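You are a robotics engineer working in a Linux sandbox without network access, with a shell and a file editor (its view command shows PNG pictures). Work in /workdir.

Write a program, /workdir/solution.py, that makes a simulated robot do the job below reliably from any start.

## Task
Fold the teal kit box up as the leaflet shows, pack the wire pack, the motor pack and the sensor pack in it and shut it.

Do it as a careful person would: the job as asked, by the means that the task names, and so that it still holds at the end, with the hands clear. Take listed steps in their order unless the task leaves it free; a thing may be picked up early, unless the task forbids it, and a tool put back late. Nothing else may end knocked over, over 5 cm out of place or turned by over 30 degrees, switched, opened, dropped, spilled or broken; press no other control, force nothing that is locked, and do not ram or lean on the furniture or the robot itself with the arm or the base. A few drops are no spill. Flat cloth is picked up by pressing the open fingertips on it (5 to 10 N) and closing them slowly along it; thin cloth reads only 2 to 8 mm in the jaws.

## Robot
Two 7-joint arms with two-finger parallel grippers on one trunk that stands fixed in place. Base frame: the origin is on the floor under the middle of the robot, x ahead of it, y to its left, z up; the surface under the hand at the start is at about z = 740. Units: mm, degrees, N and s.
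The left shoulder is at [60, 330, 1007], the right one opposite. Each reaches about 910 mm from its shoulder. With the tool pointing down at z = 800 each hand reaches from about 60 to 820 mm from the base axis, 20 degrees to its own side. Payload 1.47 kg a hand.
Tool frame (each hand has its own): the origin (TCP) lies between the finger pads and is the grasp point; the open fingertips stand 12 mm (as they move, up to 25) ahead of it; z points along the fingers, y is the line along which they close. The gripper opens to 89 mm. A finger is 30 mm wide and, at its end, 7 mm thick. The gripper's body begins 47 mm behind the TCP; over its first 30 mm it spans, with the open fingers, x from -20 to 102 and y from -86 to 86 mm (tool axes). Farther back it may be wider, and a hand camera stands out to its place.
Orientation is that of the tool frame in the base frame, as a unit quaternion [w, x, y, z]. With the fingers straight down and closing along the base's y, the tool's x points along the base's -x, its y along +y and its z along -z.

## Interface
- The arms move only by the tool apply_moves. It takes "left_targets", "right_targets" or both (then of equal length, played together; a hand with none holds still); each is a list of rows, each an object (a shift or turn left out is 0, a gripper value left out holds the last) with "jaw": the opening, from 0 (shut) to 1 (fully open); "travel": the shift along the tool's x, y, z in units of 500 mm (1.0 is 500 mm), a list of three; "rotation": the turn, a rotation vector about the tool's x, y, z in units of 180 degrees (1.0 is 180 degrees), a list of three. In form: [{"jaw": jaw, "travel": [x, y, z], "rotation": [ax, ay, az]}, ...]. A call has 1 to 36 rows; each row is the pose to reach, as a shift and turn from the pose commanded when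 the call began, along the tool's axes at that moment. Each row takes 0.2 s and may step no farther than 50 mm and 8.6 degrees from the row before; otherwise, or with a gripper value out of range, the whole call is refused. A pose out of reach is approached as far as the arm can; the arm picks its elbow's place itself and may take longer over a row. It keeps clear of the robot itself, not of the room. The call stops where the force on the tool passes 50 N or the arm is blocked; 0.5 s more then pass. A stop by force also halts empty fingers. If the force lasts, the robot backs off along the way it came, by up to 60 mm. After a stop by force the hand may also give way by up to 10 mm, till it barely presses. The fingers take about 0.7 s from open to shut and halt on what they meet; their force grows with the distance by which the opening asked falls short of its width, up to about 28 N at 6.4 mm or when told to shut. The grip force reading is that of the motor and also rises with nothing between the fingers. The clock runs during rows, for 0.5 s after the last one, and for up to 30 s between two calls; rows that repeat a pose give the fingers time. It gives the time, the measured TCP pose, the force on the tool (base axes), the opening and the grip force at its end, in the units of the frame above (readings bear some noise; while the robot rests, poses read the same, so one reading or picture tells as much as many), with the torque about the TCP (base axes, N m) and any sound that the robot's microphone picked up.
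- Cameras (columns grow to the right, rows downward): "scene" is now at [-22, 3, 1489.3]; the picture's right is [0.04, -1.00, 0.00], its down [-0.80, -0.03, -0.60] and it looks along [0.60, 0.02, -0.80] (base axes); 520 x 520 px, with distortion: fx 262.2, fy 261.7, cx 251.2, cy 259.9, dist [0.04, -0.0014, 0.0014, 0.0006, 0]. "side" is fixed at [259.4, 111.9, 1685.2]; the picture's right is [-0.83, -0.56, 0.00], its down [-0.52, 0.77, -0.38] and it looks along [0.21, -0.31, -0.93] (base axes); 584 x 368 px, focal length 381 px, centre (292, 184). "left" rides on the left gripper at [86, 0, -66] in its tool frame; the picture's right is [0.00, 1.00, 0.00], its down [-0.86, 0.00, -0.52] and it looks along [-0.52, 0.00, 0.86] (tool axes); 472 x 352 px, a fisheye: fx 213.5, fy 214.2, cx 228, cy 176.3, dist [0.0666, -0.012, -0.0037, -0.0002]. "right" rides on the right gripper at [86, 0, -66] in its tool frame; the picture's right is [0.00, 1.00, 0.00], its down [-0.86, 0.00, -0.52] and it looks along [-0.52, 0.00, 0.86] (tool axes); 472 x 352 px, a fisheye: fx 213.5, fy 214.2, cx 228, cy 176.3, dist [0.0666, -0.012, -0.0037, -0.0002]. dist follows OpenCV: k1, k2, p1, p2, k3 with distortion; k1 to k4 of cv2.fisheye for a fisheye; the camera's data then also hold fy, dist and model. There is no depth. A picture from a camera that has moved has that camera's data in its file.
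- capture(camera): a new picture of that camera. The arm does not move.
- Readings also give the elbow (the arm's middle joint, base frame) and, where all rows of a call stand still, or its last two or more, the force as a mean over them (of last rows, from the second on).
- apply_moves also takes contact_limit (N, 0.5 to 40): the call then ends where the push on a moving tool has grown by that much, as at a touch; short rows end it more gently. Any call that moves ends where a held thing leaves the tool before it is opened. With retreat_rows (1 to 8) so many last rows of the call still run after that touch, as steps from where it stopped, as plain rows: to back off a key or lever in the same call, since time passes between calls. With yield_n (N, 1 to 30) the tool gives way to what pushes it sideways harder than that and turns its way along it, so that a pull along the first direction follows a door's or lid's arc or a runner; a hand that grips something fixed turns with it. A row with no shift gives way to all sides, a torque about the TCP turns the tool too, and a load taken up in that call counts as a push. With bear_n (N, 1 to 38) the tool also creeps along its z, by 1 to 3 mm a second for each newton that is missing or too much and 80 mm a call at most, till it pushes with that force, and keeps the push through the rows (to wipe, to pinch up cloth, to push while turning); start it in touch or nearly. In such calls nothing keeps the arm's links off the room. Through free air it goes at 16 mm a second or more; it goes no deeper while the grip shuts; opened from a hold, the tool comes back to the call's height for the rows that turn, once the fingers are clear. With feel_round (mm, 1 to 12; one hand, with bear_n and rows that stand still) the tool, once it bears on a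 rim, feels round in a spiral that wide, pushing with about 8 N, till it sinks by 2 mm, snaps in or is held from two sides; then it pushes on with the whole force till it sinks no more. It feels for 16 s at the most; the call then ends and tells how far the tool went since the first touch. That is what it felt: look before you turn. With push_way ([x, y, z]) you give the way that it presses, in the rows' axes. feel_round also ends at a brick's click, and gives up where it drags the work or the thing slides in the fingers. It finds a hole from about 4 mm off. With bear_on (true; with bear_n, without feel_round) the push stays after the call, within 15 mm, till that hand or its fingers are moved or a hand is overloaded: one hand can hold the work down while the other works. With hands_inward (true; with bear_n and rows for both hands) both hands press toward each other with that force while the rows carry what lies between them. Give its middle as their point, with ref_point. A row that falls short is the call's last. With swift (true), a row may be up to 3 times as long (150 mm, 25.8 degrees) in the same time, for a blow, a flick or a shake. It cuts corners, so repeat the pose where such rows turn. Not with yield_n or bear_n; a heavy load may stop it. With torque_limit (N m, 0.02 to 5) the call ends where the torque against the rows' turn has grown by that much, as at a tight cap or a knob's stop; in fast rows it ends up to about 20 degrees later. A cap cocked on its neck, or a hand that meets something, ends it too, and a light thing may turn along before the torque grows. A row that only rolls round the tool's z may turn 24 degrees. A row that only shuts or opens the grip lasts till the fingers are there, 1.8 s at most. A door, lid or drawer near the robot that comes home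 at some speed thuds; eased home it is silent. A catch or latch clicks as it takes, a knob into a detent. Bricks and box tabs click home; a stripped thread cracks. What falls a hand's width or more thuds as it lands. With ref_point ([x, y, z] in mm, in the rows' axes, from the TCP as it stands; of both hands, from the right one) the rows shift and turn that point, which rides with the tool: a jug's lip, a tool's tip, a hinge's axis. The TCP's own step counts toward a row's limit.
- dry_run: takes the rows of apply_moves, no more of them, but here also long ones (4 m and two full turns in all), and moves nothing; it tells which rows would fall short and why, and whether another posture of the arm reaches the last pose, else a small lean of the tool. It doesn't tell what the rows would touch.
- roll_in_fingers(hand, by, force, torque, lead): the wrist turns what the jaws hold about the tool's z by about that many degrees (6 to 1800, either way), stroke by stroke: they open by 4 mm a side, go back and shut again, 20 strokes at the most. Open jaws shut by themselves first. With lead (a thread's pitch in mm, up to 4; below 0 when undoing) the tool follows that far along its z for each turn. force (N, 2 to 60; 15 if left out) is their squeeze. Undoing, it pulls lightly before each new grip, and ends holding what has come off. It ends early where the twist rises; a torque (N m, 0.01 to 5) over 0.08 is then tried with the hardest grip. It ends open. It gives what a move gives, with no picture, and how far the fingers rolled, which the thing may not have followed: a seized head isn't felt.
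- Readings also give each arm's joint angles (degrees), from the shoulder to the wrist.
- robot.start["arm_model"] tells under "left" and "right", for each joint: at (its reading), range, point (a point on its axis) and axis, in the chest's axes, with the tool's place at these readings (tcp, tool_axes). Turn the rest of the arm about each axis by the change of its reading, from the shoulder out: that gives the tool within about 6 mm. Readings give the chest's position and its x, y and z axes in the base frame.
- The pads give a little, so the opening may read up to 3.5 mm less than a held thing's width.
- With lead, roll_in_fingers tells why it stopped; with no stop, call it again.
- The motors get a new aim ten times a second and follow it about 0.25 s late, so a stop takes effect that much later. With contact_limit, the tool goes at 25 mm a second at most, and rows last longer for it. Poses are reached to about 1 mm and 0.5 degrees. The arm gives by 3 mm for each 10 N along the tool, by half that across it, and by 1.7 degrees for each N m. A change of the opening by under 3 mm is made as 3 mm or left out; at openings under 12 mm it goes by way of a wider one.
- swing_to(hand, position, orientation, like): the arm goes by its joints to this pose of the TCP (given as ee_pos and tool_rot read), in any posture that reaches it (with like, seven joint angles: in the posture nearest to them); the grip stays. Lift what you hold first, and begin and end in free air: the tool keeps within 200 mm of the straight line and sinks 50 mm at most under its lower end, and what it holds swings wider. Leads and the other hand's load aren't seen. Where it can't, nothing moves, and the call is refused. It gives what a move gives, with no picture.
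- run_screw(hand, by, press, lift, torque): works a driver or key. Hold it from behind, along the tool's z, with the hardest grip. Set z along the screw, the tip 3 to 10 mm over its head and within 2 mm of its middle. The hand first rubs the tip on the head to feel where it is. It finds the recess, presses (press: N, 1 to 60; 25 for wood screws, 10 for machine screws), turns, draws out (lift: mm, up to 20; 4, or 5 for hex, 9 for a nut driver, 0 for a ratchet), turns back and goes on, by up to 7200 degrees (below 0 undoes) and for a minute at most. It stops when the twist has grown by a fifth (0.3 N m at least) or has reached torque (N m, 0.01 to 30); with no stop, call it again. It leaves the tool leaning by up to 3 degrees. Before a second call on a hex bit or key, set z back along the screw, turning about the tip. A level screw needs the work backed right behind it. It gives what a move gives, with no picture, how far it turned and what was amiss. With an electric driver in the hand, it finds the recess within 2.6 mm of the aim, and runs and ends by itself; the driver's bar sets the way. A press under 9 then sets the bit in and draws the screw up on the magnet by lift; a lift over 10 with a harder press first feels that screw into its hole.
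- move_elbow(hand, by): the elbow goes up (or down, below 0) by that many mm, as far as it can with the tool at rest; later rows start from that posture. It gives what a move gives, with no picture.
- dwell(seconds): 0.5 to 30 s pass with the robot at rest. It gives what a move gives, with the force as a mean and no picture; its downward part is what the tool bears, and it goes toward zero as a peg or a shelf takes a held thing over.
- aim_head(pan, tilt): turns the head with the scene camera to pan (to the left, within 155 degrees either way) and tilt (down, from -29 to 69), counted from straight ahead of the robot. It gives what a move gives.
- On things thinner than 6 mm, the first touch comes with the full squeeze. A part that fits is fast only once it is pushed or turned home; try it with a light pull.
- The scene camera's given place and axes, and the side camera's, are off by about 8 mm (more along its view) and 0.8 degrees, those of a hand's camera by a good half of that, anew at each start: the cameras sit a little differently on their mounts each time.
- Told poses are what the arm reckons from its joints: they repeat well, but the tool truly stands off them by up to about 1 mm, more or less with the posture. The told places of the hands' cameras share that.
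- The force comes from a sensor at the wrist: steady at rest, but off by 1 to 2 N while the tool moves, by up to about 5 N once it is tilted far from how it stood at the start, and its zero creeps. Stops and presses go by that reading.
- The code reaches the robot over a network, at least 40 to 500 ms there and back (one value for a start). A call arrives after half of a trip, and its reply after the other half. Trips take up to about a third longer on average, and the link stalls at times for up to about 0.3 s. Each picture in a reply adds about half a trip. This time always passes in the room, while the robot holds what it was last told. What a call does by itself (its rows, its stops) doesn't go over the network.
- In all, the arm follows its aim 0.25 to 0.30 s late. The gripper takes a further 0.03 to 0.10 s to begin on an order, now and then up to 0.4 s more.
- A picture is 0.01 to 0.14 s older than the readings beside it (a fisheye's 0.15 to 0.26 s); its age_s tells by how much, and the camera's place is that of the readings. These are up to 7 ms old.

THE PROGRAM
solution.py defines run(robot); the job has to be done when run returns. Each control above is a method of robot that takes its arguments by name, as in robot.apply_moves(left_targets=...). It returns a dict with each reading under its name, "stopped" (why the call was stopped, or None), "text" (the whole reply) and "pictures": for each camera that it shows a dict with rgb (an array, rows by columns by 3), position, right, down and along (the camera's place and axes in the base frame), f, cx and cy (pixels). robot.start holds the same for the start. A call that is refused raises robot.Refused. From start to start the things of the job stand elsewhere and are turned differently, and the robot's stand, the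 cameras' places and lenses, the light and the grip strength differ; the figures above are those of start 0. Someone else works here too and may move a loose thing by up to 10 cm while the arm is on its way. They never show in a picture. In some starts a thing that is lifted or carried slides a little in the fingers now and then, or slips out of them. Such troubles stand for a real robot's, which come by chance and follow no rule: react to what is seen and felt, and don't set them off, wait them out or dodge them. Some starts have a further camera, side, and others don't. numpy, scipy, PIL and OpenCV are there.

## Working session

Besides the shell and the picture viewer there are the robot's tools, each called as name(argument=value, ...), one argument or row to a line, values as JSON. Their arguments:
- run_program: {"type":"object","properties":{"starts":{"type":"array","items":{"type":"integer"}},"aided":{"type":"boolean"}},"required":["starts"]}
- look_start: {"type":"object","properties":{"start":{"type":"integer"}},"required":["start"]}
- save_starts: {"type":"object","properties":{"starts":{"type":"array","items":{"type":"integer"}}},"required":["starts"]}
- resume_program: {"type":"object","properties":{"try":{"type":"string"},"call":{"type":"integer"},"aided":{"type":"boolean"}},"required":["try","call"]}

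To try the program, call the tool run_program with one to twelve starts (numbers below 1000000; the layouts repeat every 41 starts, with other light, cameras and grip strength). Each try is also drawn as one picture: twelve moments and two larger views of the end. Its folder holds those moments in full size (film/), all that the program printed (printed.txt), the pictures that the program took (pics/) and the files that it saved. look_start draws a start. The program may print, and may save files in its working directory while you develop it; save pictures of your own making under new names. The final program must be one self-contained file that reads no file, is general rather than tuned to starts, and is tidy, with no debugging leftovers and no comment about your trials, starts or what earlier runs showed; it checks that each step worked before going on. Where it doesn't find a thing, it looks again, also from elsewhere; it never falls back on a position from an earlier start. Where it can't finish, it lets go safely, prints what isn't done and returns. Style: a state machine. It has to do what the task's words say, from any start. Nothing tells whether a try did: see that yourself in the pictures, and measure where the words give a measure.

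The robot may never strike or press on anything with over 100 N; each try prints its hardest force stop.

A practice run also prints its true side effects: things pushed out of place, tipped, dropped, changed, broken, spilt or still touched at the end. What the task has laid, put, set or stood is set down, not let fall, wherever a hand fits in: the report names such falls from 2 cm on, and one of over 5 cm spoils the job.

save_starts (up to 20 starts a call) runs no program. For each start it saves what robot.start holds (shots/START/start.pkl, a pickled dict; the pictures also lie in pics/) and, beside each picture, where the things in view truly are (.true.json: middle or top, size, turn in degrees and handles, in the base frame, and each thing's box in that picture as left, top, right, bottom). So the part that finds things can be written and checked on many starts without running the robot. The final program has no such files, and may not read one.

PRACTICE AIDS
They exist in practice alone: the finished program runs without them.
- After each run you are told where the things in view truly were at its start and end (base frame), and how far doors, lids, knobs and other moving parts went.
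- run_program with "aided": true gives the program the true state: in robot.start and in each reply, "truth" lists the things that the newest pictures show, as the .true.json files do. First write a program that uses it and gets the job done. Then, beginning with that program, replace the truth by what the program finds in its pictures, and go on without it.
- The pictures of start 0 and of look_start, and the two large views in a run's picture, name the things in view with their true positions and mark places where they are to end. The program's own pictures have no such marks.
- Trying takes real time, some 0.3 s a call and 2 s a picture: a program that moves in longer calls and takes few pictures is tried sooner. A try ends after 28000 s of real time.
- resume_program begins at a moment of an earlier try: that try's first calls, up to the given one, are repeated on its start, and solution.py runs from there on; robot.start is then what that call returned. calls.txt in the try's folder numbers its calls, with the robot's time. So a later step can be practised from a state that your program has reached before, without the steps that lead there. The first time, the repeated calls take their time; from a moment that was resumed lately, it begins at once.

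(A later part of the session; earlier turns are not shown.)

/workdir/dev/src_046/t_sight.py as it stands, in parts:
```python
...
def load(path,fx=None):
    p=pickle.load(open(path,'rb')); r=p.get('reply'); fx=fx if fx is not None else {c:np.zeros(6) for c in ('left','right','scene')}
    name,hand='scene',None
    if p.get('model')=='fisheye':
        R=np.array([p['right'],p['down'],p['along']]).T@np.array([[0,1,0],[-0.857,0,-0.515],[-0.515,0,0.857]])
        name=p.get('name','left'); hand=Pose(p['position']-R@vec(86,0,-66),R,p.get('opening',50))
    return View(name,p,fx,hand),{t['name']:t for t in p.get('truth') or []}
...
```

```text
truly, parts that move: teal kit box left side turns from 90 (shut) to 0 (open) degrees: -0 at the start, -0 to 148.4 on the way, 89.9 at the end; teal kit box left back ear turns from 90 (shut) to 0 (open) degrees: 0 at the start, -34.7 to 151.2 on the way, 84.5 at the end; teal kit box left front ear turns from 90 (shut) to 0 (open) degrees: -0 at the start, -34.8 to 143.8 on the way, 89.6 at the end; teal kit box back wall turns from 90 (shut) to 0 (open) degrees: -0 at the start, -1.2 to 0.4 on the way, 0 at the end; teal kit box front wall turns from 90 (shut) to 0 (open) degrees: -0 at the start, -0.1 to 90.5 on the way, 89.5 at the end; teal kit box wall top turns from 90 (shut) to 0 (open) degrees: -0 at the start, -0 to 141.6 on the way, 83.3 at the end; teal kit box inner wall turns from 90 (shut) to 0 (open) degrees: -0 at the start, -0.1 to 110.2 on the way, 95.9 at the end; teal kit box left lid wing turns from 90 (shut) to 0 (open) degrees: 0 at the start, 0 to 0.1 on the way, 0.1 at the end
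Setback in pack: the wire pack isn't where it was
Setback in pack: the wire pack isn't where it was
Setback in pack: the wire pack isn't where it was
Setback in pack: the wire pack isn't where it was
Setback in pack: the wire pack isn't where it was
Setback in pack: the wire pack isn't where it was
Setback in pack: the wire pack isn't where it was
Setback in pack: the wire pack isn't where it was
Setback in pack: the wire pack isn't where it was
Setback in pack: the wire pack isn't where it was
Not done: put the packs in, fold the lid's wings, fold the lid's flap, raise the back wall, shut the lid, see that it stays shut.

start 29: the program ran to its end; ended at 1275 s after 524 calls; force stops 0; side effects: none; picture: runs/048_start29/film.png
truly, at the start (base frame, mm): teal kit box middle [434.0, -161.0, 741.0], turned -153.0 degrees; wire pack middle [490.0, 72.0, 749.0], turned -55.0 degrees; teal kit box inside top [435.0, -162.0, 743.0], turned -153.0 degrees; motor pack middle [589.0, 34.0, 751.0], turned 16.0 degrees; sensor pack middle [503.0, 183.0, 749.0], turned -48.0 degrees; teal kit box back wall middle [478.0, -248.0, 741.0], turned to -0.0 degrees (shut 90.0, open 0.0); teal kit box right back ear middle [377.0, -298.0, 741.0], turned to 0.0 degrees (shut 90.0, open 0.0); teal kit box lid middle [519.0, -330.0, 741.0], turned to -0.0 degrees (shut 90.0, open 0.0); teal kit box right lid wing middle [430.0, -378.0, 741.0], turned to 0.0 degrees (shut 90.0, open 0.0); teal kit box right side middle [334.0, -211.0, 741.0], turned to -0.0 degrees (shut 90.0, open 0.0); teal kit box left back ear middle [577.0, -197.0, 741.0], turned to 0.0 degrees (shut 90.0, open 0.0); teal kit box left lid wing middle [611.0, -287.0, 741.0], turned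 to 0.0 degrees (shut 90.0, open 0.0); teal kit box lid flap middle [558.0, -408.0, 741.0], turned to 0.0 degrees (shut 90.0, open 0.0); teal kit box left side middle [534.0, -110.0, 741.0], turned to -0.0 degrees (shut 90.0, open 0.0); teal kit box front wall middle [390.0, -74.0, 741.0], turned to -0.0 degrees (shut 90.0, open 0.0); teal kit box right front ear middle [290.0, -124.0, 741.0], turned to -0.0 degrees (shut 90.0, open 0.0)
truly, at the end (base frame, mm): teal kit box middle [465.0, -1.0, 741.0], turned 179.0 degrees; wire pack middle [419.0, -3.0, 752.0], turned -91.0 degrees; teal kit box inside top [465.0, -3.0, 743.0], turned 179.0 degrees; motor pack middle [466.0, -2.0, 754.0], turned -91.0 degrees; sensor pack middle [520.0, -3.0, 752.0], turned -90.0 degrees; teal kit box wall top middle [466.0, 67.0, 792.0], turned to 92.9 degrees (shut 90.0, open 0.0); teal kit box front wall middle [466.0, 70.0, 767.0], turned to 89.5 degrees (shut 90.0, open 0.0); teal kit box inner wall middle [466.0, 63.0, 767.0], turned to 86.3 degrees (shut 90.0, open 0.0); teal kit box lid flap middle [466.0, 59.0, 766.0], turned to 85.0 degrees (shut 90.0, open 0.0); teal kit box lid middle [465.0, -9.0, 790.0], turned to 94.7 degrees (shut 90.0, open 0.0); teal kit box left front ear middle [523.0, 66.0, 767.0], turned to 89.6 degrees (shut 90.0, open 0.0); teal kit box right front ear middle [409.0, 68.0, 767.0], turned to 89.6 degrees (shut 90.0, open 0.0); teal kit box left lid wing middle [547.0, -7.0, 770.0], turned to 89.1 degrees (shut 90.0, open 0.0); teal kit box left side middle [552.0, -3.0, 767.0], turned to 89.7 degrees (shut 90.0, open 0.0); teal kit box right side middle [379.0, 0.0, 767.0], turned to 89.7 degrees (shut 90.0, open 0.0); teal kit box back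 wall middle [464.0, -74.0, 767.0], turned to 87.7 degrees (shut 90.0, open 0.0)
truly, parts that move: teal kit box back wall turns from 90 (shut) to 0 (open) degrees: -0 at the start, -0.2 to 90.5 on the way, 87.7 at the end; teal kit box right back ear turns from 90 (shut) to 0 (open) degrees: 0 at the start, -28.4 to 146.1 on the way, 89.5 at the end; teal kit box lid turns from 90 (shut) to 0 (open) degrees: -0 at the start, -0.8 to 94.7 on the way, 94.7 at the end; teal kit box right lid wing turns from 90 (shut) to 0 (open) degrees: 0 at the start, 0 to 153.1 on the way, 89.8 at the end; teal kit box right side turns from 90 (shut) to 0 (open) degrees: -0 at the start, -0 to 146.9 on the way, 89.7 at the end; teal kit box left back ear turns from 90 (shut) to 0 (open) degrees: 0 at the start, -32.9 to 144.5 on the way, 89.5 at the end; teal kit box left lid wing turns from 90 (shut) to 0 (open) degrees: 0 at the start, 0 to 150.9 on the way, 89.1 at the end; teal kit box lid flap turns from 90 (shut) to 0 (open) degrees: 0 at the start, 0 to 109.7 on the way, 85 at the end
Setback in pack: a finger landed on the motor pack
The box is folded, packed and shut.

start 30: the program ran to its end; ended at 1070 s after 494 calls; force stops 0; side effects: none; picture: runs/048_start30/film.png
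truly, at the start (base frame, mm): teal kit box middle [334.0, -138.0, 741.0], turned 172.0 degrees; wire pack middle [249.0, 230.0, 749.0], turned 82.0 degrees; teal kit box inside top [334.0, -140.0, 743.0], turned 172.0 degrees; motor pack middle [253.0, 100.0, 751.0], turned 133.0 degrees; sensor pack middle [367.0, 246.0, 749.0], turned -154.0 degrees; ceiling light key middle [739.0, 100.0, 1100.0], slid to -0.0 (shut 0.0, open 2.0); teal kit box front wall middle [348.0, -42.0, 741.0], turned to -0.0 degrees (shut 90.0, open 0.0); teal kit box left side middle [445.0, -154.0, 741.0], turned to -0.0 degrees (shut 90.0, open 0.0); teal kit box wall top middle [352.0, -13.0, 741.0], turned to -0.0 degrees (shut 90.0, open 0.0); teal kit box left front ear middle [459.0, -57.0, 741.0], turned to -0.0 degrees (shut 90.0, open 0.0); teal kit box inner wall middle [356.0, 15.0, 741.0], turned to -0.0 degrees (shut 90.0, open 0.0); teal kit box back wall middle [321.0, -234.0, 741.0], turned to -0.0 degrees (shut 90.0, open 0.0); teal kit box right side middle [223.0, -123.0, 741.0], turned to -0.0 degrees (shut 90.0, open 0.0); teal kit box right front ear middle [237.0, -26.0, 741.0], turned to -0.0 degrees (shut 90.0, open 0.0); teal kit box left back ear middle [432.0, -249.0, 741.0], turned to 0.0 degrees (shut 90.0, open 0.0); box leaflet middle [648.0, -219.0, 873.0], turned -90.0 degrees
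truly, at the end (base frame, mm): teal kit box middle [412.0, -71.0, 741.0], turned 179.0 degrees; wire pack middle [366.0, -71.0, 752.0], turned 89.0 degrees; teal kit box inside top [412.0, -73.0, 743.0], turned 179.0 degrees; motor pack middle [415.0, -71.0, 754.0], turned -91.0 degrees; sensor pack middle [467.0, -71.0, 752.0], turned -91.0 degrees; teal kit box wall top middle [414.0, -3.0, 793.0], turned to 86.1 degrees (shut 90.0, open 0.0); teal kit box front wall middle [414.0, 1.0, 767.0], turned to 89.5 degrees (shut 90.0, open 0.0); teal kit box inner wall middle [413.0, -6.0, 768.0], turned to 93.2 degrees (shut 90.0, open 0.0); teal kit box lid flap middle [413.0, -11.0, 766.0], turned to 84.9 degrees (shut 90.0, open 0.0); teal kit box lid middle [412.0, -78.0, 790.0], turned to 94.7 degrees (shut 90.0, open 0.0); teal kit box left front ear middle [471.0, -4.0, 767.0], turned to 89.6 degrees (shut 90.0, open 0.0); teal kit box right front ear middle [356.0, -2.0, 767.0], turned to 89.6 degrees (shut 90.0, open 0.0); teal kit box left lid wing middle [494.0, -77.0, 770.0], turned to 90.0 degrees (shut 90.0, open 0.0); teal kit box right lid wing middle [330.0, -75.0, 770.0], turned to 88.8 degrees (shut 90.0, open 0.0); teal kit box left side middle [499.0, -73.0, 767.0], turned to 89.7 degrees (shut 90.0, open 0.0); teal kit box right side middle [326.0, -70.0, 767.0], turned to 89.7 degrees (shut 90.0, open 0.0)
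truly, parts that move: ceiling light key slides from 0 (shut) to 2 (open) mm: -0 at the start, -0 to -0 on the way, -0 at the end; teal kit box front wall turns from 90 (shut) to 0 (open) degrees: -0 at the start, -0.1 to 90.5 on the way, 89.5 at the end; teal kit box left side turns from 90 (shut) to 0 (open) degrees: -0 at the start, -0 to 151.3 on the way, 89.7 at the end; teal kit box wall top turns from 90 (shut) to 0 (open) degrees: -0 at the start, -0 to 143.8 on the way, 86.1 at the end; teal kit box left front ear turns from 90 (shut) to 0 (open) degrees: -0 at the start, -46.6 to 151.2 on the way, 89.6 at the end; teal kit box inner wall turns from 90 (shut) to 0 (open) degrees: -0 at the start, -0 to 109.7 on the way, 93.2 at the end; teal kit box back wall turns from 90 (shut) to 0 (open) degrees: -0 at the start, -3.2 to 90.5 on the way, 87.7 at the end; teal kit box right side turns from 90 (shut) to 0 (open) degrees: -0 at the start, -0 to 146.8 on the way, 89.7 at the end
The box is folded, packed and shut.

start 31: the program ran to its end; ended at 1124 s after 549 calls; force stops 0; side effects: none; picture: runs/048_start31/film.png
truly, at the start (base frame, mm): teal kit box middle [480.0, -242.0, 741.0], turned -179.0 degrees; wire pack middle [390.0, 42.0, 749.0], turned -38.0 degrees; teal kit box inside top [480.0, -243.0, 743.0], turned -179.0 degrees; motor pack middle [526.0, 11.0, 751.0], turned -130.0 degrees; sensor pack middle [680.0, 5.0, 749.0], turned -11.0 degrees; teal kit box right side middle [368.0, -243.0, 741.0], turned to -0.0 degrees (shut 90.0, open 0.0); teal kit box right back ear middle [369.0, -340.0, 741.0], turned to 0.0 degrees (shut 90.0, open 0.0); teal kit box right front ear middle [366.0, -146.0,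 741.0], turned to -0.0 degrees (shut 90.0, open 0.0); teal kit box back wall middle [481.0, -339.0, 741.0], turned to -0.0 degrees (shut 90.0, open 0.0); teal kit box inner wall middle [477.0, -87.0, 741.0], turned to -0.0 degrees (shut 90.0, open 0.0); teal kit box front wall middle [478.0, -144.0, 741.0], turned to -0.0 degrees (shut 90.0, open 0.0); teal kit box wall top middle [478.0, -115.0, 741.0], turned to -0.0 degrees (shut 90.0, open 0.0); teal kit box right lid wing middle [382.0, -436.0, 741.0], turned to 0.0 degrees (shut 90.0, open 0.0); teal kit box lid middle [483.0, -431.0, 741.0], turned to -0.0 degrees (shut 90.0, open 0.0); teal kit box left side middle [592.0, -240.0, 741.0], turned to -0.0 degrees (shut 90.0, open 0.0); teal kit box left back ear middle [593.0, -336.0, 741.0], turned to 0.0 degrees (shut 90.0, open 0.0)
truly, at the end (base frame, mm): teal kit box middle [463.0, 1.0, 741.0], turned 180.0 degrees; wire pack middle [418.0, 2.0, 752.0], turned -90.0 degrees; teal kit box inside top [463.0, -1.0, 743.0], turned 180.0 degrees; motor pack middle [464.0, -1.0, 754.0], turned -90.0 degrees; sensor pack middle [515.0, 0.0, 752.0], turned 90.0 degrees; teal kit box wall top middle [463.0, 69.0, 792.0], turned to 90.8 degrees (shut 90.0, open 0.0); teal kit box front wall middle [463.0, 72.0, 767.0], turned to 89.4 degrees (shut 90.0, open 0.0); teal kit box inner wall middle [463.0, 65.0, 767.0], turned to 88.4 degrees (shut 90.0, open 0.0); teal kit box lid flap middle [463.0, 61.0, 766.0], turned to 84.9 degrees (shut 90.0, open 0.0); teal kit box lid middle [463.0, -7.0, 790.0], turned to 94.8 degrees (shut 90.0, open 0.0); teal kit box left front ear middle [520.0, 69.0, 767.0], turned to 89.6 degrees (shut 90.0, open 0.0); teal kit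 box right front ear middle [405.0, 69.0, 767.0], turned to 89.6 degrees (shut 90.0, open 0.0); teal kit box left lid wing middle [544.0, -4.0, 770.0], turned to 91.5 degrees (shut 90.0, open 0.0); teal kit box right lid wing middle [380.0, -4.0, 770.0], turned to 89.3 degrees (shut 90.0, open 0.0); teal kit box left side middle [549.0, 1.0, 767.0], turned to 89.7 degrees (shut 90.0, open 0.0); teal kit box right side middle [376.0, 1.0, 767.0], turned to 89.7 degrees (shut 90.0, open 0.0)
truly, parts that move: teal kit box right side turns from 90 (shut) to 0 (open) degrees: -0 at the start, -0 to 146.7 on the way, 89.7 at the end; teal kit box right back ear turns from 90 (shut) to 0 (open) degrees: 0 at the start, -27.9 to 145.1 on the way, 89.5 at the end; teal kit box right front ear turns from 90 (shut) to 0 (open) degrees: -0 at the start, -27.9 to 143.6 on the way, 89.6 at the end; teal kit box back wall turns from 90 (shut) to 0 (open) degrees: -0 at the start, -1 to 90.5 on the way, 87.7 at the end; teal kit box inner wall turns from 90 (shut) to 0 (open) degrees: -0 at the start, -0 to 110.4 on the way, 88.4 at the end; teal kit box front wall turns from 90 (shut) to 0 (open) degrees: -0 at the start, -0.1 to 90.5 on the way, 89.4 at the end; teal kit box wall top turns from 90 (shut) to 0 (open) degrees: -0 at the start, -0 to 139.3 on the way, 90.8 at the end; teal kit box right lid wing turns from 90 (shut) to 0 (open) degrees: 0 at the start, 0 to 151.1 on the way, 89.3 at the end
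Setback in fold_wings: a hand can't get to its place
The box is folded, packed and shut.

start 33: the program ran to its end; ended at 1010 s after 462 calls; force stops 0; side effects: none; picture: runs/048_start33/film.png
truly, at the start (base frame, mm): teal kit box middle [441.0, -145.0, 741.0], turned 152.0 degrees; wire pack middle [684.0, 235.0, 749.0], turned 96.0 degrees; teal kit box inside top [440.0, -147.0, 743.0], turned 152.0 degrees; motor pack middle [422.0, 207.0, 751.0], turned -121.0 degrees; sensor pack middle [523.0, 256.0, 749.0], turned 116.0 degrees; teal kit box back wall middle [395.0, -231.0, 741.0], turned to -0.0 degrees (shut 90.0, open 0.0); teal kit box left side middle [540.0, -198.0, 741.0], turned to -0.0 degrees (shut 90.0, open 0.0); teal kit box front wall middle [487.0, -59.0, 741.0], turned to -0.0 degrees (shut 90.0, open 0.0); teal kit box right side middle [342.0, -92.0, 741.0], turned to -0.0 degrees (shut 90.0, open 0.0); teal kit box left back ear middle [493.0, -283.0, 741.0], turned to 0.0 degrees (shut 90.0, open 0.0); teal kit box right back ear middle [296.0, -177.0, 741.0], turned to 0.0 degrees (shut 90.0, open 0.0); teal kit box wall top middle [501.0, -34.0, 741.0], turned to -0.0 degrees (shut 90.0, open 0.0); teal kit box left front ear middle [586.0, -113.0, 741.0], turned to -0.0 degrees (shut 90.0, open 0.0); teal kit box right front ear middle [389.0, -6.0, 741.0], turned to -0.0 degrees (shut 90.0, open 0.0); teal kit box inner wall middle [515.0, -9.0, 741.0], turned to -0.0 degrees (shut 90.0, open 0.0); teal kit box lid middle [351.0, -311.0, 741.0], turned to -0.0 degrees (shut 90.0, open 0.0)
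truly, at the end (base frame, mm): teal kit box middle [453.0, -1.0, 741.0], turned -180.0 degrees; wire pack middle [407.0, 0.0, 752.0], turned 90.0 degrees; teal kit box inside top [453.0, -3.0, 743.0], turned -180.0 degrees; motor pack middle [455.0, -1.0, 754.0], turned -90.0 degrees; sensor pack middle [504.0, 1.0, 752.0], turned 90.0 degrees; teal kit box wall top middle [452.0, 68.0, 792.0], turned to 92.5 degrees (shut 90.0, open 0.0); teal kit box front wall middle [452.0, 71.0, 767.0], turned to 89.5 degrees (shut 90.0, open 0.0); teal kit box inner wall middle [453.0, 64.0, 767.0], turned to 86.7 degrees (shut 90.0, open 0.0); teal kit box lid flap middle [453.0, 59.0, 766.0], turned to 84.9 degrees (shut 90.0, open 0.0); teal kit box lid middle [453.0, -8.0, 790.0], turned to 94.8 degrees (shut 90.0, open 0.0); teal kit box right front ear middle [395.0, 67.0, 767.0], turned to 89.6 degrees (shut 90.0, open 0.0); teal kit box left front ear middle [510.0, 68.0, 767.0], turned to 89.6 degrees (shut 90.0, open 0.0); teal kit box right lid wing middle [371.0, -6.0, 770.0], turned to 89.3 degrees (shut 90.0, open 0.0); teal kit box left lid wing middle [535.0, -6.0, 770.0], turned to 90.7 degrees (shut 90.0, open 0.0); teal kit box right side middle [366.0, -1.0, 767.0], turned to 89.7 degrees (shut 90.0, open 0.0); teal kit box left side middle [539.0, -1.0, 767.0], turned to 89.7 degrees (shut 90.0, open 0.0)
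truly, parts that move: teal kit box back wall turns from 90 (shut) to 0 (open) degrees: -0 at the start, -0.9 to 90.5 on the way, 87.7 at the end; teal kit box left side turns from 90 (shut) to 0 (open) degrees: -0 at the start, -0 to 150.5 on the way, 89.7 at the end; teal kit box front wall turns from 90 (shut) to 0 (open) degrees: -0 at the start, -0.1 to 91 on the way, 89.5 at the end; teal kit box right side turns from 90 (shut) to 0 (open) degrees: -0 at the start, -0 to 146.6 on the way, 89.7 at the end; teal kit box left back ear turns from 90 (shut) to 0 (open) degrees: 0 at the start, -43.4 to 146.5 on the way, 89.5 at the end; teal kit box right back ear turns from 90 (shut) to 0 (open) degrees: 0 at the start, -27.9 to 144.6 on the way, 89.5 at the end; teal kit box wall top turns from 90 (shut) to 0 (open) degrees: -0 at the start, -0 to 144.3 on the way, 92.5 at the end; teal kit box left front ear turns from 90 (shut) to 0 (open) degrees: -0 at the start, -43.4 to 146.1 on the way, 89.6 at the end
The box is folded, packed and shut.

start 35: the program ran to its end; ended at 1005 s after 476 calls; force stops 0; side effects: none; picture: runs/048_start35/film.png
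truly, at the start (base frame, mm): teal kit box middle [421.0, -70.0, 741.0], turned 167.0 degrees; wire pack middle [355.0, 217.0, 749.0], turned -81.0 degrees; teal kit box inside top [421.0, -72.0, 743.0], turned 167.0 degrees; motor pack middle [574.0, 157.0, 751.0], turned 142.0 degrees; sensor pack middle [684.0, 208.0, 749.0], turned -40.0 degrees; teal kit box back wall middle [400.0, -165.0, 741.0], turned to -0.0 degrees (shut 90.0, open 0.0); teal kit box left back ear middle [509.0, -189.0, 741.0], turned to 0.0 degrees (shut 90.0, open 0.0); teal kit box left side middle [531.0, -95.0, 741.0], turned to -0.0 degrees (shut 90.0, open 0.0); teal kit box lid middle [380.0, -255.0, 741.0], turned to -0.0 degrees (shut 90.0, open 0.0); teal kit box left lid wing middle [478.0, -280.0, 741.0], turned to 0.0 degrees (shut 90.0, open 0.0); teal kit box right back ear middle [291.0, -140.0, 741.0], turned to 0.0 degrees (shut 90.0, open 0.0); teal kit box inner wall middle [455.0, 81.0, 741.0], turned to -0.0 degrees (shut 90.0, open 0.0); teal kit box right side middle [312.0, -45.0, 741.0], turned to -0.0 degrees (shut 90.0, open 0.0); teal kit box front wall middle [443.0, 25.0, 741.0], turned to -0.0 degrees (shut 90.0, open 0.0); teal kit box wall top middle [449.0, 53.0, 741.0], turned to -0.0 degrees (shut 90.0, open 0.0); teal kit box right lid wing middle [280.0, -235.0, 741.0], turned to 0.0 degrees (shut 90.0, open 0.0)
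truly, at the end (base frame, mm): teal kit box middle [458.0, 2.0, 741.0], turned -179.0 degrees; wire pack middle [414.0, 0.0, 752.0], turned -89.0 degrees; teal kit box inside top [458.0, 0.0, 743.0], turned -179.0 degrees; motor pack middle [461.0, 2.0, 754.0], turned 91.0 degrees; sensor pack middle [511.0, 3.0, 752.0], turned -89.0 degrees; teal kit box wall top middle [458.0, 70.0, 792.0], turned to 93.3 degrees (shut 90.0, open 0.0); teal kit box front wall middle [458.0, 73.0, 767.0], turned to 89.5 degrees (shut 90.0, open 0.0); teal kit box inner wall middle [458.0, 66.0, 767.0], turned to 85.9 degrees (shut 90.0, open 0.0); teal kit box lid flap middle [458.0, 62.0, 767.0], turned to 85.3 degrees (shut 90.0, open 0.0); teal kit box lid middle [459.0, -5.0, 790.0], turned to 94.4 degrees (shut 90.0, open 0.0); teal kit box right front ear middle [400.0, 69.0, 767.0], turned to 89.6 degrees (shut 90.0, open 0.0); teal kit box left front ear middle [515.0, 71.0, 767.0], turned to 89.6 degrees (shut 90.0, open 0.0); teal kit box right lid wing middle [376.0, -4.0, 771.0], turned to 89.5 degrees (shut 90.0, open 0.0); teal kit box left lid wing middle [541.0, -2.0, 771.0], turned to 89.9 degrees (shut 90.0, open 0.0); teal kit box right side middle [372.0, 1.0, 767.0], turned to 89.6 degrees (shut 90.0, open 0.0); teal kit box left side middle [545.0, 3.0, 767.0], turned to 89.6 degrees (shut 90.0, open 0.0)
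truly, parts that move: teal kit box back wall turns from 90 (shut) to 0 (open) degrees: -0 at the start, -0.3 to 90.5 on the way, 87.6 at the end; teal kit box left back ear turns from 90 (shut) to 0 (open) degrees: 0 at the start, -43.4 to 145.4 on the way, 89.5 at the end; teal kit box left side turns from 90 (shut) to 0 (open) degrees: -0 at the start, -0 to 150.5 on the way, 89.6 at the end; teal kit box lid turns from 90 (shut) to 0 (open) degrees: -0 at the start, -0.1 to 94.4 on the way, 94.4 at the end; teal kit box left lid wing turns from 90 (shut) to 0 (open) degrees: 0 at the start, 0 to 152.4 on the way, 89.9 at the end; teal kit box right back ear turns from 90 (shut) to 0 (open) degrees: 0 at the start, -30.8 to 145.5 on the way, 89.5 at the end; teal kit box inner wall turns from 90 (shut) to 0 (open) degrees: -0 at the start, -0 to 109.1 on the way, 85.9 at the end; teal kit box right side turns from 90 (shut) to 0 (open) degrees: -0 at the start, -0 to 147.4 on the way, 89.6 at the end
Setback in pack: a finger landed on the motor pack
The box is folded, packed and shut.

start 37: the program ran to its end; ended at 1225 s after 498 calls; force stops 0; side effects: none; picture: runs/048_start37/film.png
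truly, at the start (base frame, mm): teal kit box middle [426.0, -181.0, 741.0], turned -172.0 degrees; wire pack middle [361.0, 84.0, 749.0], turned 100.0 degrees; teal kit box inside top [426.0, -183.0, 743.0], turned -172.0 degrees; motor pack middle [493.0, 168.0, 751.0], turned 42.0 degrees; sensor pack middle [589.0, 190.0, 749.0], turned -7.0 degrees; box leaflet middle [736.0, -249.0, 873.0], turned -90.0 degrees; teal kit box left back ear middle [550.0, -262.0, 741.0], turned to 0.0 degrees (shut 90.0, open 0.0); teal kit box left lid wing middle [552.0, -358.0, 741.0], turned to 0.0 degrees (shut 90.0, open 0.0); teal kit box left side middle [537.0, -166.0, 741.0], turned to -0.0 degrees (shut 90.0, open 0.0); teal kit box back wall middle [439.0, -277.0, 741.0], turned to -0.0 degrees (shut 90.0, open 0.0); teal kit box lid middle [451.0, -369.0, 741.0], turned to -0.0 degrees (shut 90.0, open 0.0); teal kit box left front ear middle [524.0, -69.0, 741.0], turned to -0.0 degrees (shut 90.0, open 0.0); teal kit box lid flap middle [463.0, -455.0, 741.0], turned to 0.0 degrees (shut 90.0, open 0.0); teal kit box front wall middle [413.0, -85.0, 741.0], turned to -0.0 degrees (shut 90.0, open 0.0); teal kit box right back ear middle [328.0, -292.0, 741.0], turned to 0.0 degrees (shut 90.0, open 0.0); teal kit box right lid wing middle [351.0, -385.0, 741.0], turned to 0.0 degrees (shut 90.0, open 0.0)
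truly, at the end (base frame, mm): teal kit box middle [455.0, -1.0, 741.0], turned -179.0 degrees; wire pack middle [409.0, 2.0, 752.0], turned 92.0 degrees; teal kit box inside top [455.0, -3.0, 743.0], turned -179.0 degrees; motor pack middle [456.0, 0.0, 754.0], turned 91.0 degrees; sensor pack middle [507.0, 1.0, 752.0], turned 91.0 degrees; teal kit box wall top middle [455.0, 68.0, 792.0], turned to 92.3 degrees (shut 90.0, open 0.0); teal kit box front wall middle [455.0, 71.0, 767.0], turned to 89.4 degrees (shut 90.0, open 0.0); teal kit box inner wall middle [455.0, 64.0, 767.0], turned to 86.9 degrees (shut 90.0, open 0.0); teal kit box lid flap middle [455.0, 59.0, 766.0], turned to 85.2 degrees (shut 90.0, open 0.0); teal kit box lid middle [455.0, -8.0, 790.0], turned to 94.5 degrees (shut 90.0, open 0.0); teal kit box left front ear middle [512.0, 68.0, 767.0], turned to 89.6 degrees (shut 90.0, open 0.0); teal kit box right front ear middle [397.0, 67.0, 767.0], turned to 89.6 degrees (shut 90.0, open 0.0); teal kit box left lid wing middle [538.0, -5.0, 771.0], turned to 89.1 degrees (shut 90.0, open 0.0); teal kit box right lid wing middle [373.0, -7.0, 771.0], turned to 89.7 degrees (shut 90.0, open 0.0); teal kit box left side middle [542.0, 0.0, 767.0], turned to 89.6 degrees (shut 90.0, open 0.0); teal kit box right side middle [369.0, -2.0, 767.0], turned to 89.6 degrees (shut 90.0, open 0.0)
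truly, parts that move: teal kit box left back ear turns from 90 (shut) to 0 (open) degrees: 0 at the start, -31.8 to 146 on the way, 89.5 at the end; teal kit box left lid wing turns from 90 (shut) to 0 (open) degrees: 0 at the start, 0 to 151 on the way, 89.1 at the end; teal kit box left side turns from 90 (shut) to 0 (open) degrees: -0 at the start, -0 to 147.7 on the way, 89.6 at the end; teal kit box back wall turns from 90 (shut) to 0 (open) degrees: -0 at the start, -4 to 90.5 on the way, 87.7 at the end; teal kit box lid turns from 90 (shut) to 0 (open) degrees: -0 at the start, -0.2 to 94.5 on the way, 94.5 at the end; teal kit box left front ear turns from 90 (shut) to 0 (open) degrees: -0 at the start, -31.8 to 152 on the way, 89.6 at the end; teal kit box lid flap turns from 90 (shut) to 0 (open) degrees: 0 at the start, 0 to 110.2 on the way, 85.2 at the end; teal kit box front wall turns from 90 (shut) to 0 (open) degrees: -0 at the start, -0.1 to 90.5 on the way, 89.4 at the end
The box is folded, packed and shut.

start 38: the program ran to its end; ended at 1315 s after 593 calls; force stops 0; side effects: none; picture: runs/048_start38/film.png
truly, at the start (base frame, mm): teal kit box middle [434.0, -128.0, 741.0], turned -172.0 degrees; wire pack middle [519.0, 122.0, 749.0], turned -48.0 degrees; teal kit box inside top [434.0, -130.0, 743.0], turned -172.0 degrees; motor pack middle [655.0, 159.0, 751.0], turned -44.0 degrees; sensor pack middle [358.0, 148.0, 749.0], turned 92.0 degrees; teal kit box back wall middle [447.0, -225.0, 741.0], turned to -0.0 degrees (shut 90.0, open 0.0); teal kit box left front ear middle [532.0, -16.0, 741.0], turned to -0.0 degrees (shut 90.0, open 0.0); teal kit box left side middle [545.0, -113.0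, 741.0], turned to -0.0 degrees (shut 90.0, open 0.0); teal kit box front wall middle [421.0, -32.0, 741.0], turned to -0.0 degrees (shut 90.0, open 0.0); teal kit box inner wall middle [413.0, 25.0, 741.0], turned to -0.0 degrees (shut 90.0, open 0.0); teal kit box right side middle [323.0, -143.0, 741.0], turned to -0.0 degrees (shut 90.0, open 0.0); teal kit box left back ear middle [558.0, -209.0, 741.0], turned to 0.0 degrees (shut 90.0, open 0.0); ceiling light key middle [839.0, 50.0, 1100.0], slid to -0.0 (shut 0.0, open 2.0); teal kit box wall top middle [417.0, -3.0, 741.0], turned to -0.0 degrees (shut 90.0, open 0.0); teal kit box right back ear middle [336.0, -239.0, 741.0], turned to 0.0 degrees (shut 90.0, open 0.0); teal kit box right front ear middle [310.0, -47.0, 741.0], turned to -0.0 degrees (shut 90.0, open 0.0)
truly, at the end (base frame, mm): teal kit box middle [454.0, 0.0, 741.0], turned -180.0 degrees; wire pack middle [408.0, -1.0, 752.0], turned -89.0 degrees; teal kit box inside top [454.0, -1.0, 743.0], turned -180.0 degrees; motor pack middle [455.0, 0.0, 754.0], turned -89.0 degrees; sensor pack middle [506.0, 1.0, 752.0], turned 91.0 degrees; teal kit box wall top middle [454.0, 69.0, 793.0], turned to 81.0 degrees (shut 90.0, open 0.0); teal kit box inner wall middle [454.0, 65.0, 768.0], turned to 98.1 degrees (shut 90.0, open 0.0); teal kit box front wall middle [454.0, 72.0, 767.0], turned to 89.5 degrees (shut 90.0, open 0.0); teal kit box lid flap middle [454.0, 61.0, 766.0], turned to 85.3 degrees (shut 90.0, open 0.0); teal kit box lid middle [454.0, -7.0, 790.0], turned to 94.5 degrees (shut 90.0, open 0.0); teal kit box right front ear middle [396.0, 69.0, 767.0], turned to 89.6 degrees (shut 90.0, open 0.0); teal kit box left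 front ear middle [511.0, 69.0, 767.0], turned to 89.6 degrees (shut 90.0, open 0.0); teal kit box left lid wing middle [535.0, -4.0, 771.0], turned to 92.5 degrees (shut 90.0, open 0.0); teal kit box right side middle [367.0, 0.0, 767.0], turned to 89.7 degrees (shut 90.0, open 0.0); teal kit box left side middle [540.0, 1.0, 767.0], turned to 89.7 degrees (shut 90.0, open 0.0); teal kit box back wall middle [454.0, -72.0, 767.0], turned to 87.7 degrees (shut 90.0, open 0.0)
truly, parts that move: teal kit box back wall turns from 90 (shut) to 0 (open) degrees: -0 at the start, -4.1 to 90.5 on the way, 87.7 at the end; teal kit box left front ear turns from 90 (shut) to 0 (open) degrees: -0 at the start, -35.4 to 144.5 on the way, 89.6 at the end; teal kit box left side turns from 90 (shut) to 0 (open) degrees: -0 at the start, -0 to 148.5 on the way, 89.7 at the end; teal kit box front wall turns from 90 (shut) to 0 (open) degrees: -0 at the start, -0.1 to 90.5 on the way, 89.5 at the end; teal kit box inner wall turns from 90 (shut) to 0 (open) degrees: -0 at the start, -0 to 117 on the way, 98.1 at the end; teal kit box right side turns from 90 (shut) to 0 (open) degrees: -0 at the start, -0 to 147.3 on the way, 89.7 at the end; teal kit box left back ear turns from 90 (shut) to 0 (open) degrees: 0 at the start, -35.4 to 145.7 on the way, 89.7 at the end; ceiling light key slides from 0 (shut) to 2 (open) mm: -0 at the start, -0 to -0 on the way, -0 at the end
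Setback in lock_front: the inner wall's tabs didn't catch
Setback in pack: the grip on the motor pack failed
The box is folded, packed and shut.

start 39: the program ran to its end; ended at 977 s after 473 calls; force stops 0; side effects: none; picture: runs/048_start39/film.png
truly, at the start (base frame, mm): teal kit box middle [399.0, -75.0, 741.0], turned 175.0 degrees; wire pack middle [346.0, 294.0, 749.0], turned -11.0 degrees; teal kit box inside top [399.0, -77.0, 743.0], turned 175.0 degrees; motor pack middle [376.0, 188.0, 751.0], turned 136.0 degrees; sensor pack middle [465.0, 246.0, 749.0], turned -94.0 degrees; ceiling light key middle [789.0, 150.0, 1100.0], slid to -0.0 (shut 0.0, open 2.0); teal kit box back wall middle [391.0, -172.0, 741.0], turned to -0.0 degrees (shut 90.0, open 0.0); teal kit box left back ear middle [503.0, -181.0, 741.0], turned to 0.0 degrees (shut 90.0, open 0.0); teal kit box left side middle [511.0, -85.0, 741.0], turned to -0.0 degrees (shut 90.0, open 0.0); box leaflet middle [684.0, -129.0, 873.0], turned -92.0 degrees; teal kit box lid middle [383.0, -264.0, 741.0], turned to -0.0 degrees (shut 90.0, open 0.0); teal kit box left lid wing middle [484.0, -276.0, 741.0], turned to 0.0 degrees (shut 90.0, open 0.0); door lever middle [822.0, 561.0, 1021.0], turned to -0.0 degrees (shut 0.0, open 40.0); teal kit box front wall middle [407.0, 22.0, 741.0], turned to -0.0 degrees (shut 90.0, open 0.0); teal kit box left front ear middle [519.0, 12.0, 741.0], turned to -0.0 degrees (shut 90.0, open 0.0); teal kit box right back ear middle [279.0, -162.0, 741.0], turned to 0.0 degrees (shut 90.0, open 0.0)
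truly, at the end (base frame, mm): teal kit box middle [425.0, -14.0, 741.0], turned -180.0 degrees; wire pack middle [377.0, -12.0, 752.0], turned -89.0 degrees; teal kit box inside top [425.0, -16.0, 743.0], turned -180.0 degrees; motor pack middle [424.0, -13.0, 754.0], turned 90.0 degrees; sensor pack middle [473.0, -13.0, 752.0], turned -90.0 degrees; teal kit box wall top middle [425.0, 54.0, 792.0], turned to 92.3 degrees (shut 90.0, open 0.0); teal kit box front wall middle [425.0, 57.0, 767.0], turned to 89.4 degrees (shut 90.0, open 0.0); teal kit box inner wall middle [425.0, 50.0, 767.0], turned to 86.9 degrees (shut 90.0, open 0.0); teal kit box lid flap middle [425.0, 46.0, 766.0], turned to 85.2 degrees (shut 90.0, open 0.0); teal kit box lid middle [425.0, -22.0, 790.0], turned to 94.5 degrees (shut 90.0, open 0.0); teal kit box left front ear middle [482.0, 54.0, 767.0], turned to 89.6 degrees (shut 90.0, open 0.0); teal kit box right front ear middle [368.0, 54.0, 767.0], turned to 89.6 degrees (shut 90.0, open 0.0); teal kit box left lid wing middle [507.0, -19.0, 771.0], turned to 89.9 degrees (shut 90.0, open 0.0); teal kit box right lid wing middle [343.0, -20.0, 771.0], turned to 88.1 degrees (shut 90.0, open 0.0); teal kit box left side middle [512.0, -14.0, 767.0], turned to 89.6 degrees (shut 90.0, open 0.0); teal kit box right side middle [339.0, -15.0, 767.0], turned to 89.6 degrees (shut 90.0, open 0.0)
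truly, parts that move: ceiling light key slides from 0 (shut) to 2 (open) mm: -0 at the start, -0 to -0 on the way, -0 at the end; teal kit box back wall turns from 90 (shut) to 0 (open) degrees: -0 at the start, -1.2 to 90.5 on the way, 87.6 at the end; teal kit box left back ear turns from 90 (shut) to 0 (open) degrees: 0 at the start, -53.9 to 144.8 on the way, 89.5 at the end; teal kit box left side turns from 90 (shut) to 0 (open) degrees: -0 at the start, -0 to 153.4 on the way, 89.6 at the end; teal kit box lid turns from 90 (shut) to 0 (open) degrees: -0 at the start, -0.3 to 94.5 on the way, 94.5 at the end; teal kit box left lid wing turns from 90 (shut) to 0 (open) degrees: 0 at the start, 0 to 152.7 on the way, 89.9 at the end; door lever turns from 0 (shut) to 40 (open) degrees: -0 at the start, -0 to -0 on the way, -0 at the end; teal kit box front wall turns from 90 (shut) to 0 (open) degrees: -0 at the start, -0.1 to 90.9 on the way, 89.4 at the end
The box is folded, packed and shut.

start 40: the program ran to its end; ended at 1153 s after 589 calls; force stops 0; side effects: none; picture: runs/048_start40/film.png
truly, at the start (base frame, mm): teal kit box middle [418.0, -69.0, 741.0], turned -171.0 degrees; wire pack middle [358.0, 239.0, 749.0], turned 78.0 degrees; teal kit box inside top [418.0, -71.0, 743.0], turned -171.0 degrees; motor pack middle [506.0, 205.0, 751.0], turned 144.0 degrees; sensor pack middle [651.0, 95.0, 749.0], turned -116.0 degrees; teal kit box inner wall middle [393.0, 84.0, 741.0], turned to -0.0 degrees (shut 90.0, open 0.0); teal kit box wall top middle [397.0, 56.0, 741.0], turned to -0.0 degrees (shut 90.0, open 0.0); teal kit box left front ear middle [513.0, 45.0, 741.0], turned to -0.0 degrees (shut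 90.0, open 0.0); teal kit box front wall middle [402.0, 27.0, 741.0], turned to -0.0 degrees (shut 90.0, open 0.0); teal kit box right side middle [307.0, -87.0, 741.0], turned to -0.0 degrees (shut 90.0, open 0.0); teal kit box back wall middle [433.0, -165.0, 741.0], turned to -0.0 degrees (shut 90.0, open 0.0); teal kit box right back ear middle [323.0, -182.0, 741.0], turned to 0.0 degrees (shut 90.0, open 0.0); teal kit box right front ear middle [291.0, 9.0, 741.0], turned to -0.0 degrees (shut 90.0, open 0.0); teal kit box left side middle [528.0, -51.0, 741.0], turned to -0.0 degrees (shut 90.0, open 0.0); ceiling light key middle [789.0, 100.0, 1100.0], slid to -0.0 (shut 0.0, open 2.0); teal kit box left back ear middle [544.0, -146.0, 741.0], turned to 0.0 degrees (shut 90.0, open 0.0)
truly, at the end (base frame, mm): teal kit box middle [424.0, 5.0, 741.0], turned -180.0 degrees; wire pack middle [379.0, 2.0, 752.0], turned 90.0 degrees; teal kit box inside top [424.0, 4.0, 743.0], turned -180.0 degrees; motor pack middle [425.0, 7.0, 754.0], turned 90.0 degrees; sensor pack middle [477.0, 5.0, 752.0], turned -90.0 degrees; teal kit box wall top middle [424.0, 74.0, 793.0], turned to 84.8 degrees (shut 90.0, open 0.0); teal kit box inner wall middle [424.0, 70.0, 768.0], turned to 94.3 degrees (shut 90.0, open 0.0); teal kit box front wall middle [424.0, 77.0, 767.0], turned to 89.5 degrees (shut 90.0, open 0.0); teal kit box lid flap middle [424.0, 66.0, 767.0], turned to 86.0 degrees (shut 90.0, open 0.0); teal kit box lid middle [424.0, -1.0, 790.0], turned to 93.8 degrees (shut 90.0, open 0.0); teal kit box left front ear middle [481.0, 74.0, 767.0], turned to 89.6 degrees (shut 90.0, open 0.0); teal kit box right front ear middle [367.0, 74.0, 767.0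], turned to 89.6 degrees (shut 90.0, open 0.0); teal kit box left lid wing middle [506.0, 1.0, 771.0], turned to 89.6 degrees (shut 90.0, open 0.0); teal kit box right lid wing middle [342.0, 1.0, 771.0], turned to 89.3 degrees (shut 90.0, open 0.0); teal kit box left side middle [511.0, 6.0, 767.0], turned to 89.5 degrees (shut 90.0, open 0.0); teal kit box right side middle [337.0, 5.0, 767.0], turned to 89.5 degrees (shut 90.0, open 0.0)
truly, parts that move: teal kit box inner wall turns from 90 (shut) to 0 (open) degrees: -0 at the start, -0 to 109.4 on the way, 94.3 at the end; teal kit box wall top turns from 90 (shut) to 0 (open) degrees: -0 at the start, -0 to 141.4 on the way, 84.8 at the end; teal kit box left front ear turns from 90 (shut) to 0 (open) degrees: -0 at the start, -27.9 to 142.6 on the way, 89.6 at the end; teal kit box front wall turns from 90 (shut) to 0 (open) degrees: -0 at the start, -0.1 to 90.9 on the way, 89.5 at the end; teal kit box right side turns from 90 (shut) to 0 (open) degrees: -0 at the start, -0 to 147.4 on the way, 89.5 at the end; teal kit box back wall turns from 90 (shut) to 0 (open) degrees: -0 at the start, -1.8 to 90.5 on the way, 87.9 at the end; teal kit box right back ear turns from 90 (shut) to 0 (open) degrees: 0 at the start, -30.9 to 144.8 on the way, 89.5 at the end; teal kit box right front ear turns from 90 (shut) to 0 (open) degrees: -0 at the start, -31 to 144.8 on the way, 89.6 at the end
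Setback in pack: the grip on the sensor pack failed
Setback in pack: the grip on the sensor pack failed
Setback in pack: the grip on the sensor pack failed
Setback in pack: the grip on the sensor pack failed
Setback in pack: the grip on the sensor pack failed
Setback in pack: the grip on the sensor pack failed
The box is folded, packed and shut.
```

```bash
cd /workdir; ./L2 048 4 31 38 40 28 | cut -c1-330 | grep -v "^END" | head -90
```

```text
== 048_start28:  survey#0 librate#6 z739.7 err(-0.5 0.8 -0.0)  d_sides#33 [NS=88 NFE=-13] slide (406 -70 -0) [FS=89 FBE=-17 FFE=-16] rn_ears#109 [NS=83 FS=89] [NS=84 FS=86] l_front#157 [WT=83] e_sides#185 [NS=88 FS=90] k_front#203 <click, click> [FW=88] pack#259
  SETBACK #261 the wire pack isn't where it was
 recover#261 pack#271
  SETBACK #273 the wire pack isn't where it was
 recover#273 pack#283
  SETBACK #285 the wire pack isn't where it was
 recover#285 pack#295
  SETBACK #297 the wire pack isn't where it was
 recover#297 pack#307
  SETBACK #309 the wire pack isn't where it was
 recover#309 pack#319
  SETBACK #321 the wire pack isn't where it was
 recover#321 pack#331
  SETBACK #333 the wire pack isn't where it was
 recover#333 pack#343
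  SETBACK #345 the wire pack isn't where it was
 recover#345 pack#355
  SETBACK #357 the wire pack isn't where it was
 recover#357 pack#367
  SETBACK #369 the wire pack isn't where it was
 recover#369
== 048_start31:  survey#0 librate#6 z740.5 err(1.3 0.5 -0.1)  d_sides#33 [FS=90 FBE=-19 FFE=-19] pick:wL pick:mL slide (460 -145 0) [NS=88 NBE=-13 NFE=-14] rn_ears#140
  glance #155 err(2.9 0.5 -0.4) ag0.89
 [NS=85 FS=86] [NS=83 FS=85] l_front#189 [WT=82] e_sides#219 [NS=88 FS=92] k_front#237 <click, click> [FW=87] pack#285 pick:wL pick:mL pick:sL d_wings#333 slide (465 -5 0)
  !#351 left row 6: arm would meet other arm; short by 27 mm and 1 degrees)
  SETBACK #353 a hand can't get to its place
 recover#353 d_wings#365 [NWG=90] [FWG=79] [FWG=94] ld_flap#455 [FLAP=63] ise_lid#487 [BW=32 LID=3] hut_lid#507 check#545
  look #549 (465 1 -0) err(2.0 -0.2 -0.0) ag0.80 BW=92/87.7 LID=85/94.8 FLAP=90/84.9
== 048_start38:  survey#0 librate#6 z739.7 err(0.1 1.0 -0.2)  d_sides#34 [FS=89 FBE=-16 FFE=-17] slide (455 -128 0) [NS=88 NBE=-13 NFE=-15] rn_ears#110 [NS=85 FS=85] [NS=83 FS=86] l_front#159 [WT=82] e_sides#188 [NS=88 FS=91] k_front#206 [FW=42]
  SETBACK #278 the inner wall's tabs didn't catch
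 recover#278
  look #287 (470 -129 -5) err(0.4 0.5 0.0) ag0.95 WT=32/44.3 IW=62/47.8
 rn_ears#287 l_front#287 e_sides#287 slide (455 -128 0) [NS=89 FS=90] k_front#317 <click, click> [FW=88] pack#347 pick:wL
  SETBACK #367 the grip on the motor pack failed
 recover#367 pack#377 pick:mL pick:sL d_wings#405 slide (454 -3 0) [NWG=91] [FWG=79] [FWG=95] ld_flap#500 [FLAP=65] ise_lid#531 [BW=31 LID=3] hut_lid#551 check#589
  look #593 (454 1 0) err(0.3 0.4 0.1) ag0.82 LID=90/94.5 FLAP=90/85.3
== 048_start4:  survey#0 librate#6 z740.4 err(-0.5 1.4 0.1)  d_sides#33 [NS=88 NBE=-13 NFE=-15] slide (431 -29 0) [FS=93 FBE=-28 FFE=-29] rn_ears#108 [NS=84 FS=84] [NS=85 FS=87] l_front#157 [WT=83] e_sides#186 [NS=88 FS=93] k_front#204 <click, click> [FW=87] pack#249 pick:wL pick:mL pick:sL d_wings#292 slide (431 -4 0)
  !#309 left row 4: arm would meet other arm; short by 29 mm and 1 degrees)
  SETBACK #311 a hand can't get to its place
 recover#311 d_wings#323 [NWG=89] [FWG=91] ld_flap#388 [FLAP=64] ise_lid#420 [BW=31 LID=4] hut_lid#440 check#477
  look #481 (432 -1 0) err(-0.5 0.4 0.4) ag0.82 LID=89/94.4 FLAP=90/85.3
== 048_start40:  survey#0 librate#6 z740.1 err(0.1 1.3 0.2)  d_sides#34 [NS=88 NBE=-15 NFE=-15] slide (419 -67 0) [FS=87 FFE=-14] rn_ears#109 [NS=84 FS=82]
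  glance #149 err(0.8 3.8 0.3) ag0.86
 [NS=85 FS=85] l_front#161 [WT=83] e_sides#190 [NS=89 FS=88] k_front#209 <click, click> [FW=88] pack#260 pick:wL(359 242) err(1.8 2.7 0.2) o35.6 pick:mL
  SETBACK #295 the grip on the sensor pack failed
 recover#295 pack#306
  SETBACK #311 the grip on the sensor pack failed
 recover#311 pack#322
  SETBACK #327 the grip on the sensor pack failed
 recover#327 pack#338
  SETBACK #343 the grip on the sensor pack failed
 recover#343 pack#354
  SETBACK #359 the grip on the sensor pack failed
 recover#359 pack#370
  SETBACK #375 the grip on the sensor pack failed
 recover#375 pack#385 pick:sL d_wings#399 slide (424 -1 0) [NWG=83] [NWG=94] [FWG=92] ld_flap#494 [FLAP=65] ise_lid#525
  !#536 right row 16: arm would meet other arm; short by 4 mm and 2 degrees)
 [BW=31 LID=3] hut_lid#546
  glance #549 err(0.6 3.2 -0.1) ag0.70
 check#585
  look #589 (425 5 -0) err(0.9 -0.5 -0.6) ag0.85 LID=89/93.8
```

```bash
cd /workdir && ./T 048_start40 289 296 XX | cut -c1-120; ./T 048_start40 306 312 XX | cut -c1-120; ./T 048_start40 385 392 XX | cut -c1-120; grep -h "pick" runs/048_start40/log.txt; ./T 048_start4 300 312 NWG; ./T 048_start4 323 333 NWG; cat src/t11.py; python3 - <<'E'
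import pickle,numpy as np,cv2
ims=[pickle.load(open('/workdir/runs/%s/v%04d.pkl'%a,'rb')) for a in (('048_start28',261),('048_start28',273),('048_start40',291),('048_start40',308))]
for d in ims: print(d['name'],d['hand'][0].round(),np.degrees(np.arctan2(d['hand'][1][1,0],d['hand'][1][0,0])).round(),d['hand'][2])
a=np.vstack([np.hstack([d['picture']['rgb'] for d in ims[:2]]),np.hstack([d['picture']['rgb'] for d in ims[2:]])])
cv2.imwrite('/workdir/v/a.png',a[...,::-1])
E
```

```text
#291 L(233 164 103) F(0 0 -1) o89 e-4 R(-153 -491 259) F(0 0 0) o40 e-32  
#293 L(229 165 82) F(0 0 -1) o89 e-4  
#294 L(229 164 12) F(0 0 -1) o89 e-4  
#295 L(229 164 7) F(0 0 0) o70 e-4  
#296 L(229 164 11) F(0 0 -1) o85 e-4  
#307 L(231 168 103) F(0 0 -1) o89 e31 R(-152 -490 259) F(0 0 0) o39 e-18  
#309 L(231 165 84) F(0 0 0) o89 e31  
#310 L(230 165 13) F(0 0 0) o89 e32  
#311 L(230 165 7) F(0 -1 1) o70 e32  
#312 L(230 165 12) F(0 0 0) o85 e32  
#386 L(200 224 101) F(0 0 0) o86 e13 R(-151 -491 260) F(0 0 0) o39 e-27  
#388 L(196 224 83) F(-1 0 -1) o86 e13  
#389 L(196 224 12) F(0 0 -1) o86 e14  
#390 L(196 224 5) F(0 0 0) o62 e14  
#391 L(196 225 69) F(0 0 -1) o62 e13  
#392 L(51 -1 70) F(0 0 -1) o62 e13  
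  pick #266 wire pack left (359 242) err(1.8 2.7 0.2) o35.6
  pick #281 motor pack left (506 205) err(-0.2 0.2 0.4) o56.0
  pick #390 sensor pack left (616 156) err(-1.5 1.3 -0.3) o61.6
#300 L(1 85 181) F(0 0 1) o21 e1 R(2 -165 181) F(0 0 0) o21 e-11  
#303 L(-60 -35 130) F(-1 1 1) o46 e0 R(58 -204 85) F(1 0 0) o0 e13  
#305 R(58 -204 14) F(1 0 0) o0 e24  
#306 R(59 -204 11) F(0 0 0) o0 e25  
#307 R(57 -204 4) F(-3 0 22) o0 e25  
#308 R(57 -204 3) F(-1 1 37) o0 e25  
#309 L(-86 -120 117) F(0 0 1) o46 e2  
#310 L(-85 -122 117) F(0 1 1) o46 e2  
#311 L(-85 -121 117) F(0 1 1) o46 e2  
#312 L(-86 -121 125) F(0 1 1) o46 e2  
#324 L(-59 -35 130) F(0 0 2) o46 e9 R(58 -204 86) F(1 0 0) o0 e0  
#326 R(58 -204 13) F(1 0 1) o0 e-2  
#327 R(58 -204 10) F(1 0 0) o0 e-2  
#328 R(57 -205 4) F(-2 0 21) o0 e-3  
#329 R(57 -205 3) F(-2 1 34) o0 e-3  
#330 L(-109 -205 103) F(0 0 1) o46 e23  
#332 L(-111 -203 7) F(0 0 1) o46 e18  
#333 L(-110 -203 3) F(0 0 2) o46 e18  
exec(open('/workdir/src/t_sight.py').read())
d='/workdir/runs/'+sys.argv[1]; name=sys.argv[2]+' pack'; ims=[]
for n in sys.argv[3:]:
    v,box,D=lv(d+'/v%04d.pkl'%int(n)); t=D['truth'][name]
    s=find_pack(v,box,name,vec(*t["centre"][:2],box.frame.o[2]+3),150)
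    print(n,v.name,'true in box',box.frame.local(t['centre']),t['yaw'],t.get('tilt'),'eye',box.frame.local(v.camera.eye),s and (s[0].o[:2]-t['centre'][:2],round(s[1],1)))
    im=np.asarray(v.picture['rgb']).copy(); k=4
    c=v.pixels(vec(*t['centre']))[0]; x0,y0=np.clip((c-[75,60]).astype(int),0,None)
    m=cv2.resize(v.colours[name].astype(np.uint8),None,fx=k,fy=k,interpolation=cv2.INTER_NEAREST)
    im=cv2.resize(im,None,fx=k,fy=k,interpolation=cv2.INTER_CUBIC); im[cv2.dilate(m,np.ones((3,3),np.uint8))>m]=(255,0,255)
    for h in (-9,9):
        uv=v.pixels(pack_rim(name,Frame(*t['centre'][:2],t['centre'][2]+h,t['yaw'])))[0]
        cv2.polylines(im,[np.round((uv+0.5)*k).astype(np.int32)],True,(255,255,0))
    ims.append(im[y0*k:(y0+120)*k,x0*k:(x0+150)*k])
sheet(ims,'/workdir/v/a.png',cols=min(2,len(ims)))Traceback (most recent call last):
  File "<stdin>", line 2, in <module>
FileNotFoundError: [Errno 2] No such file or directory: '/workdir/runs/048_start40/v0291.pkl'
```

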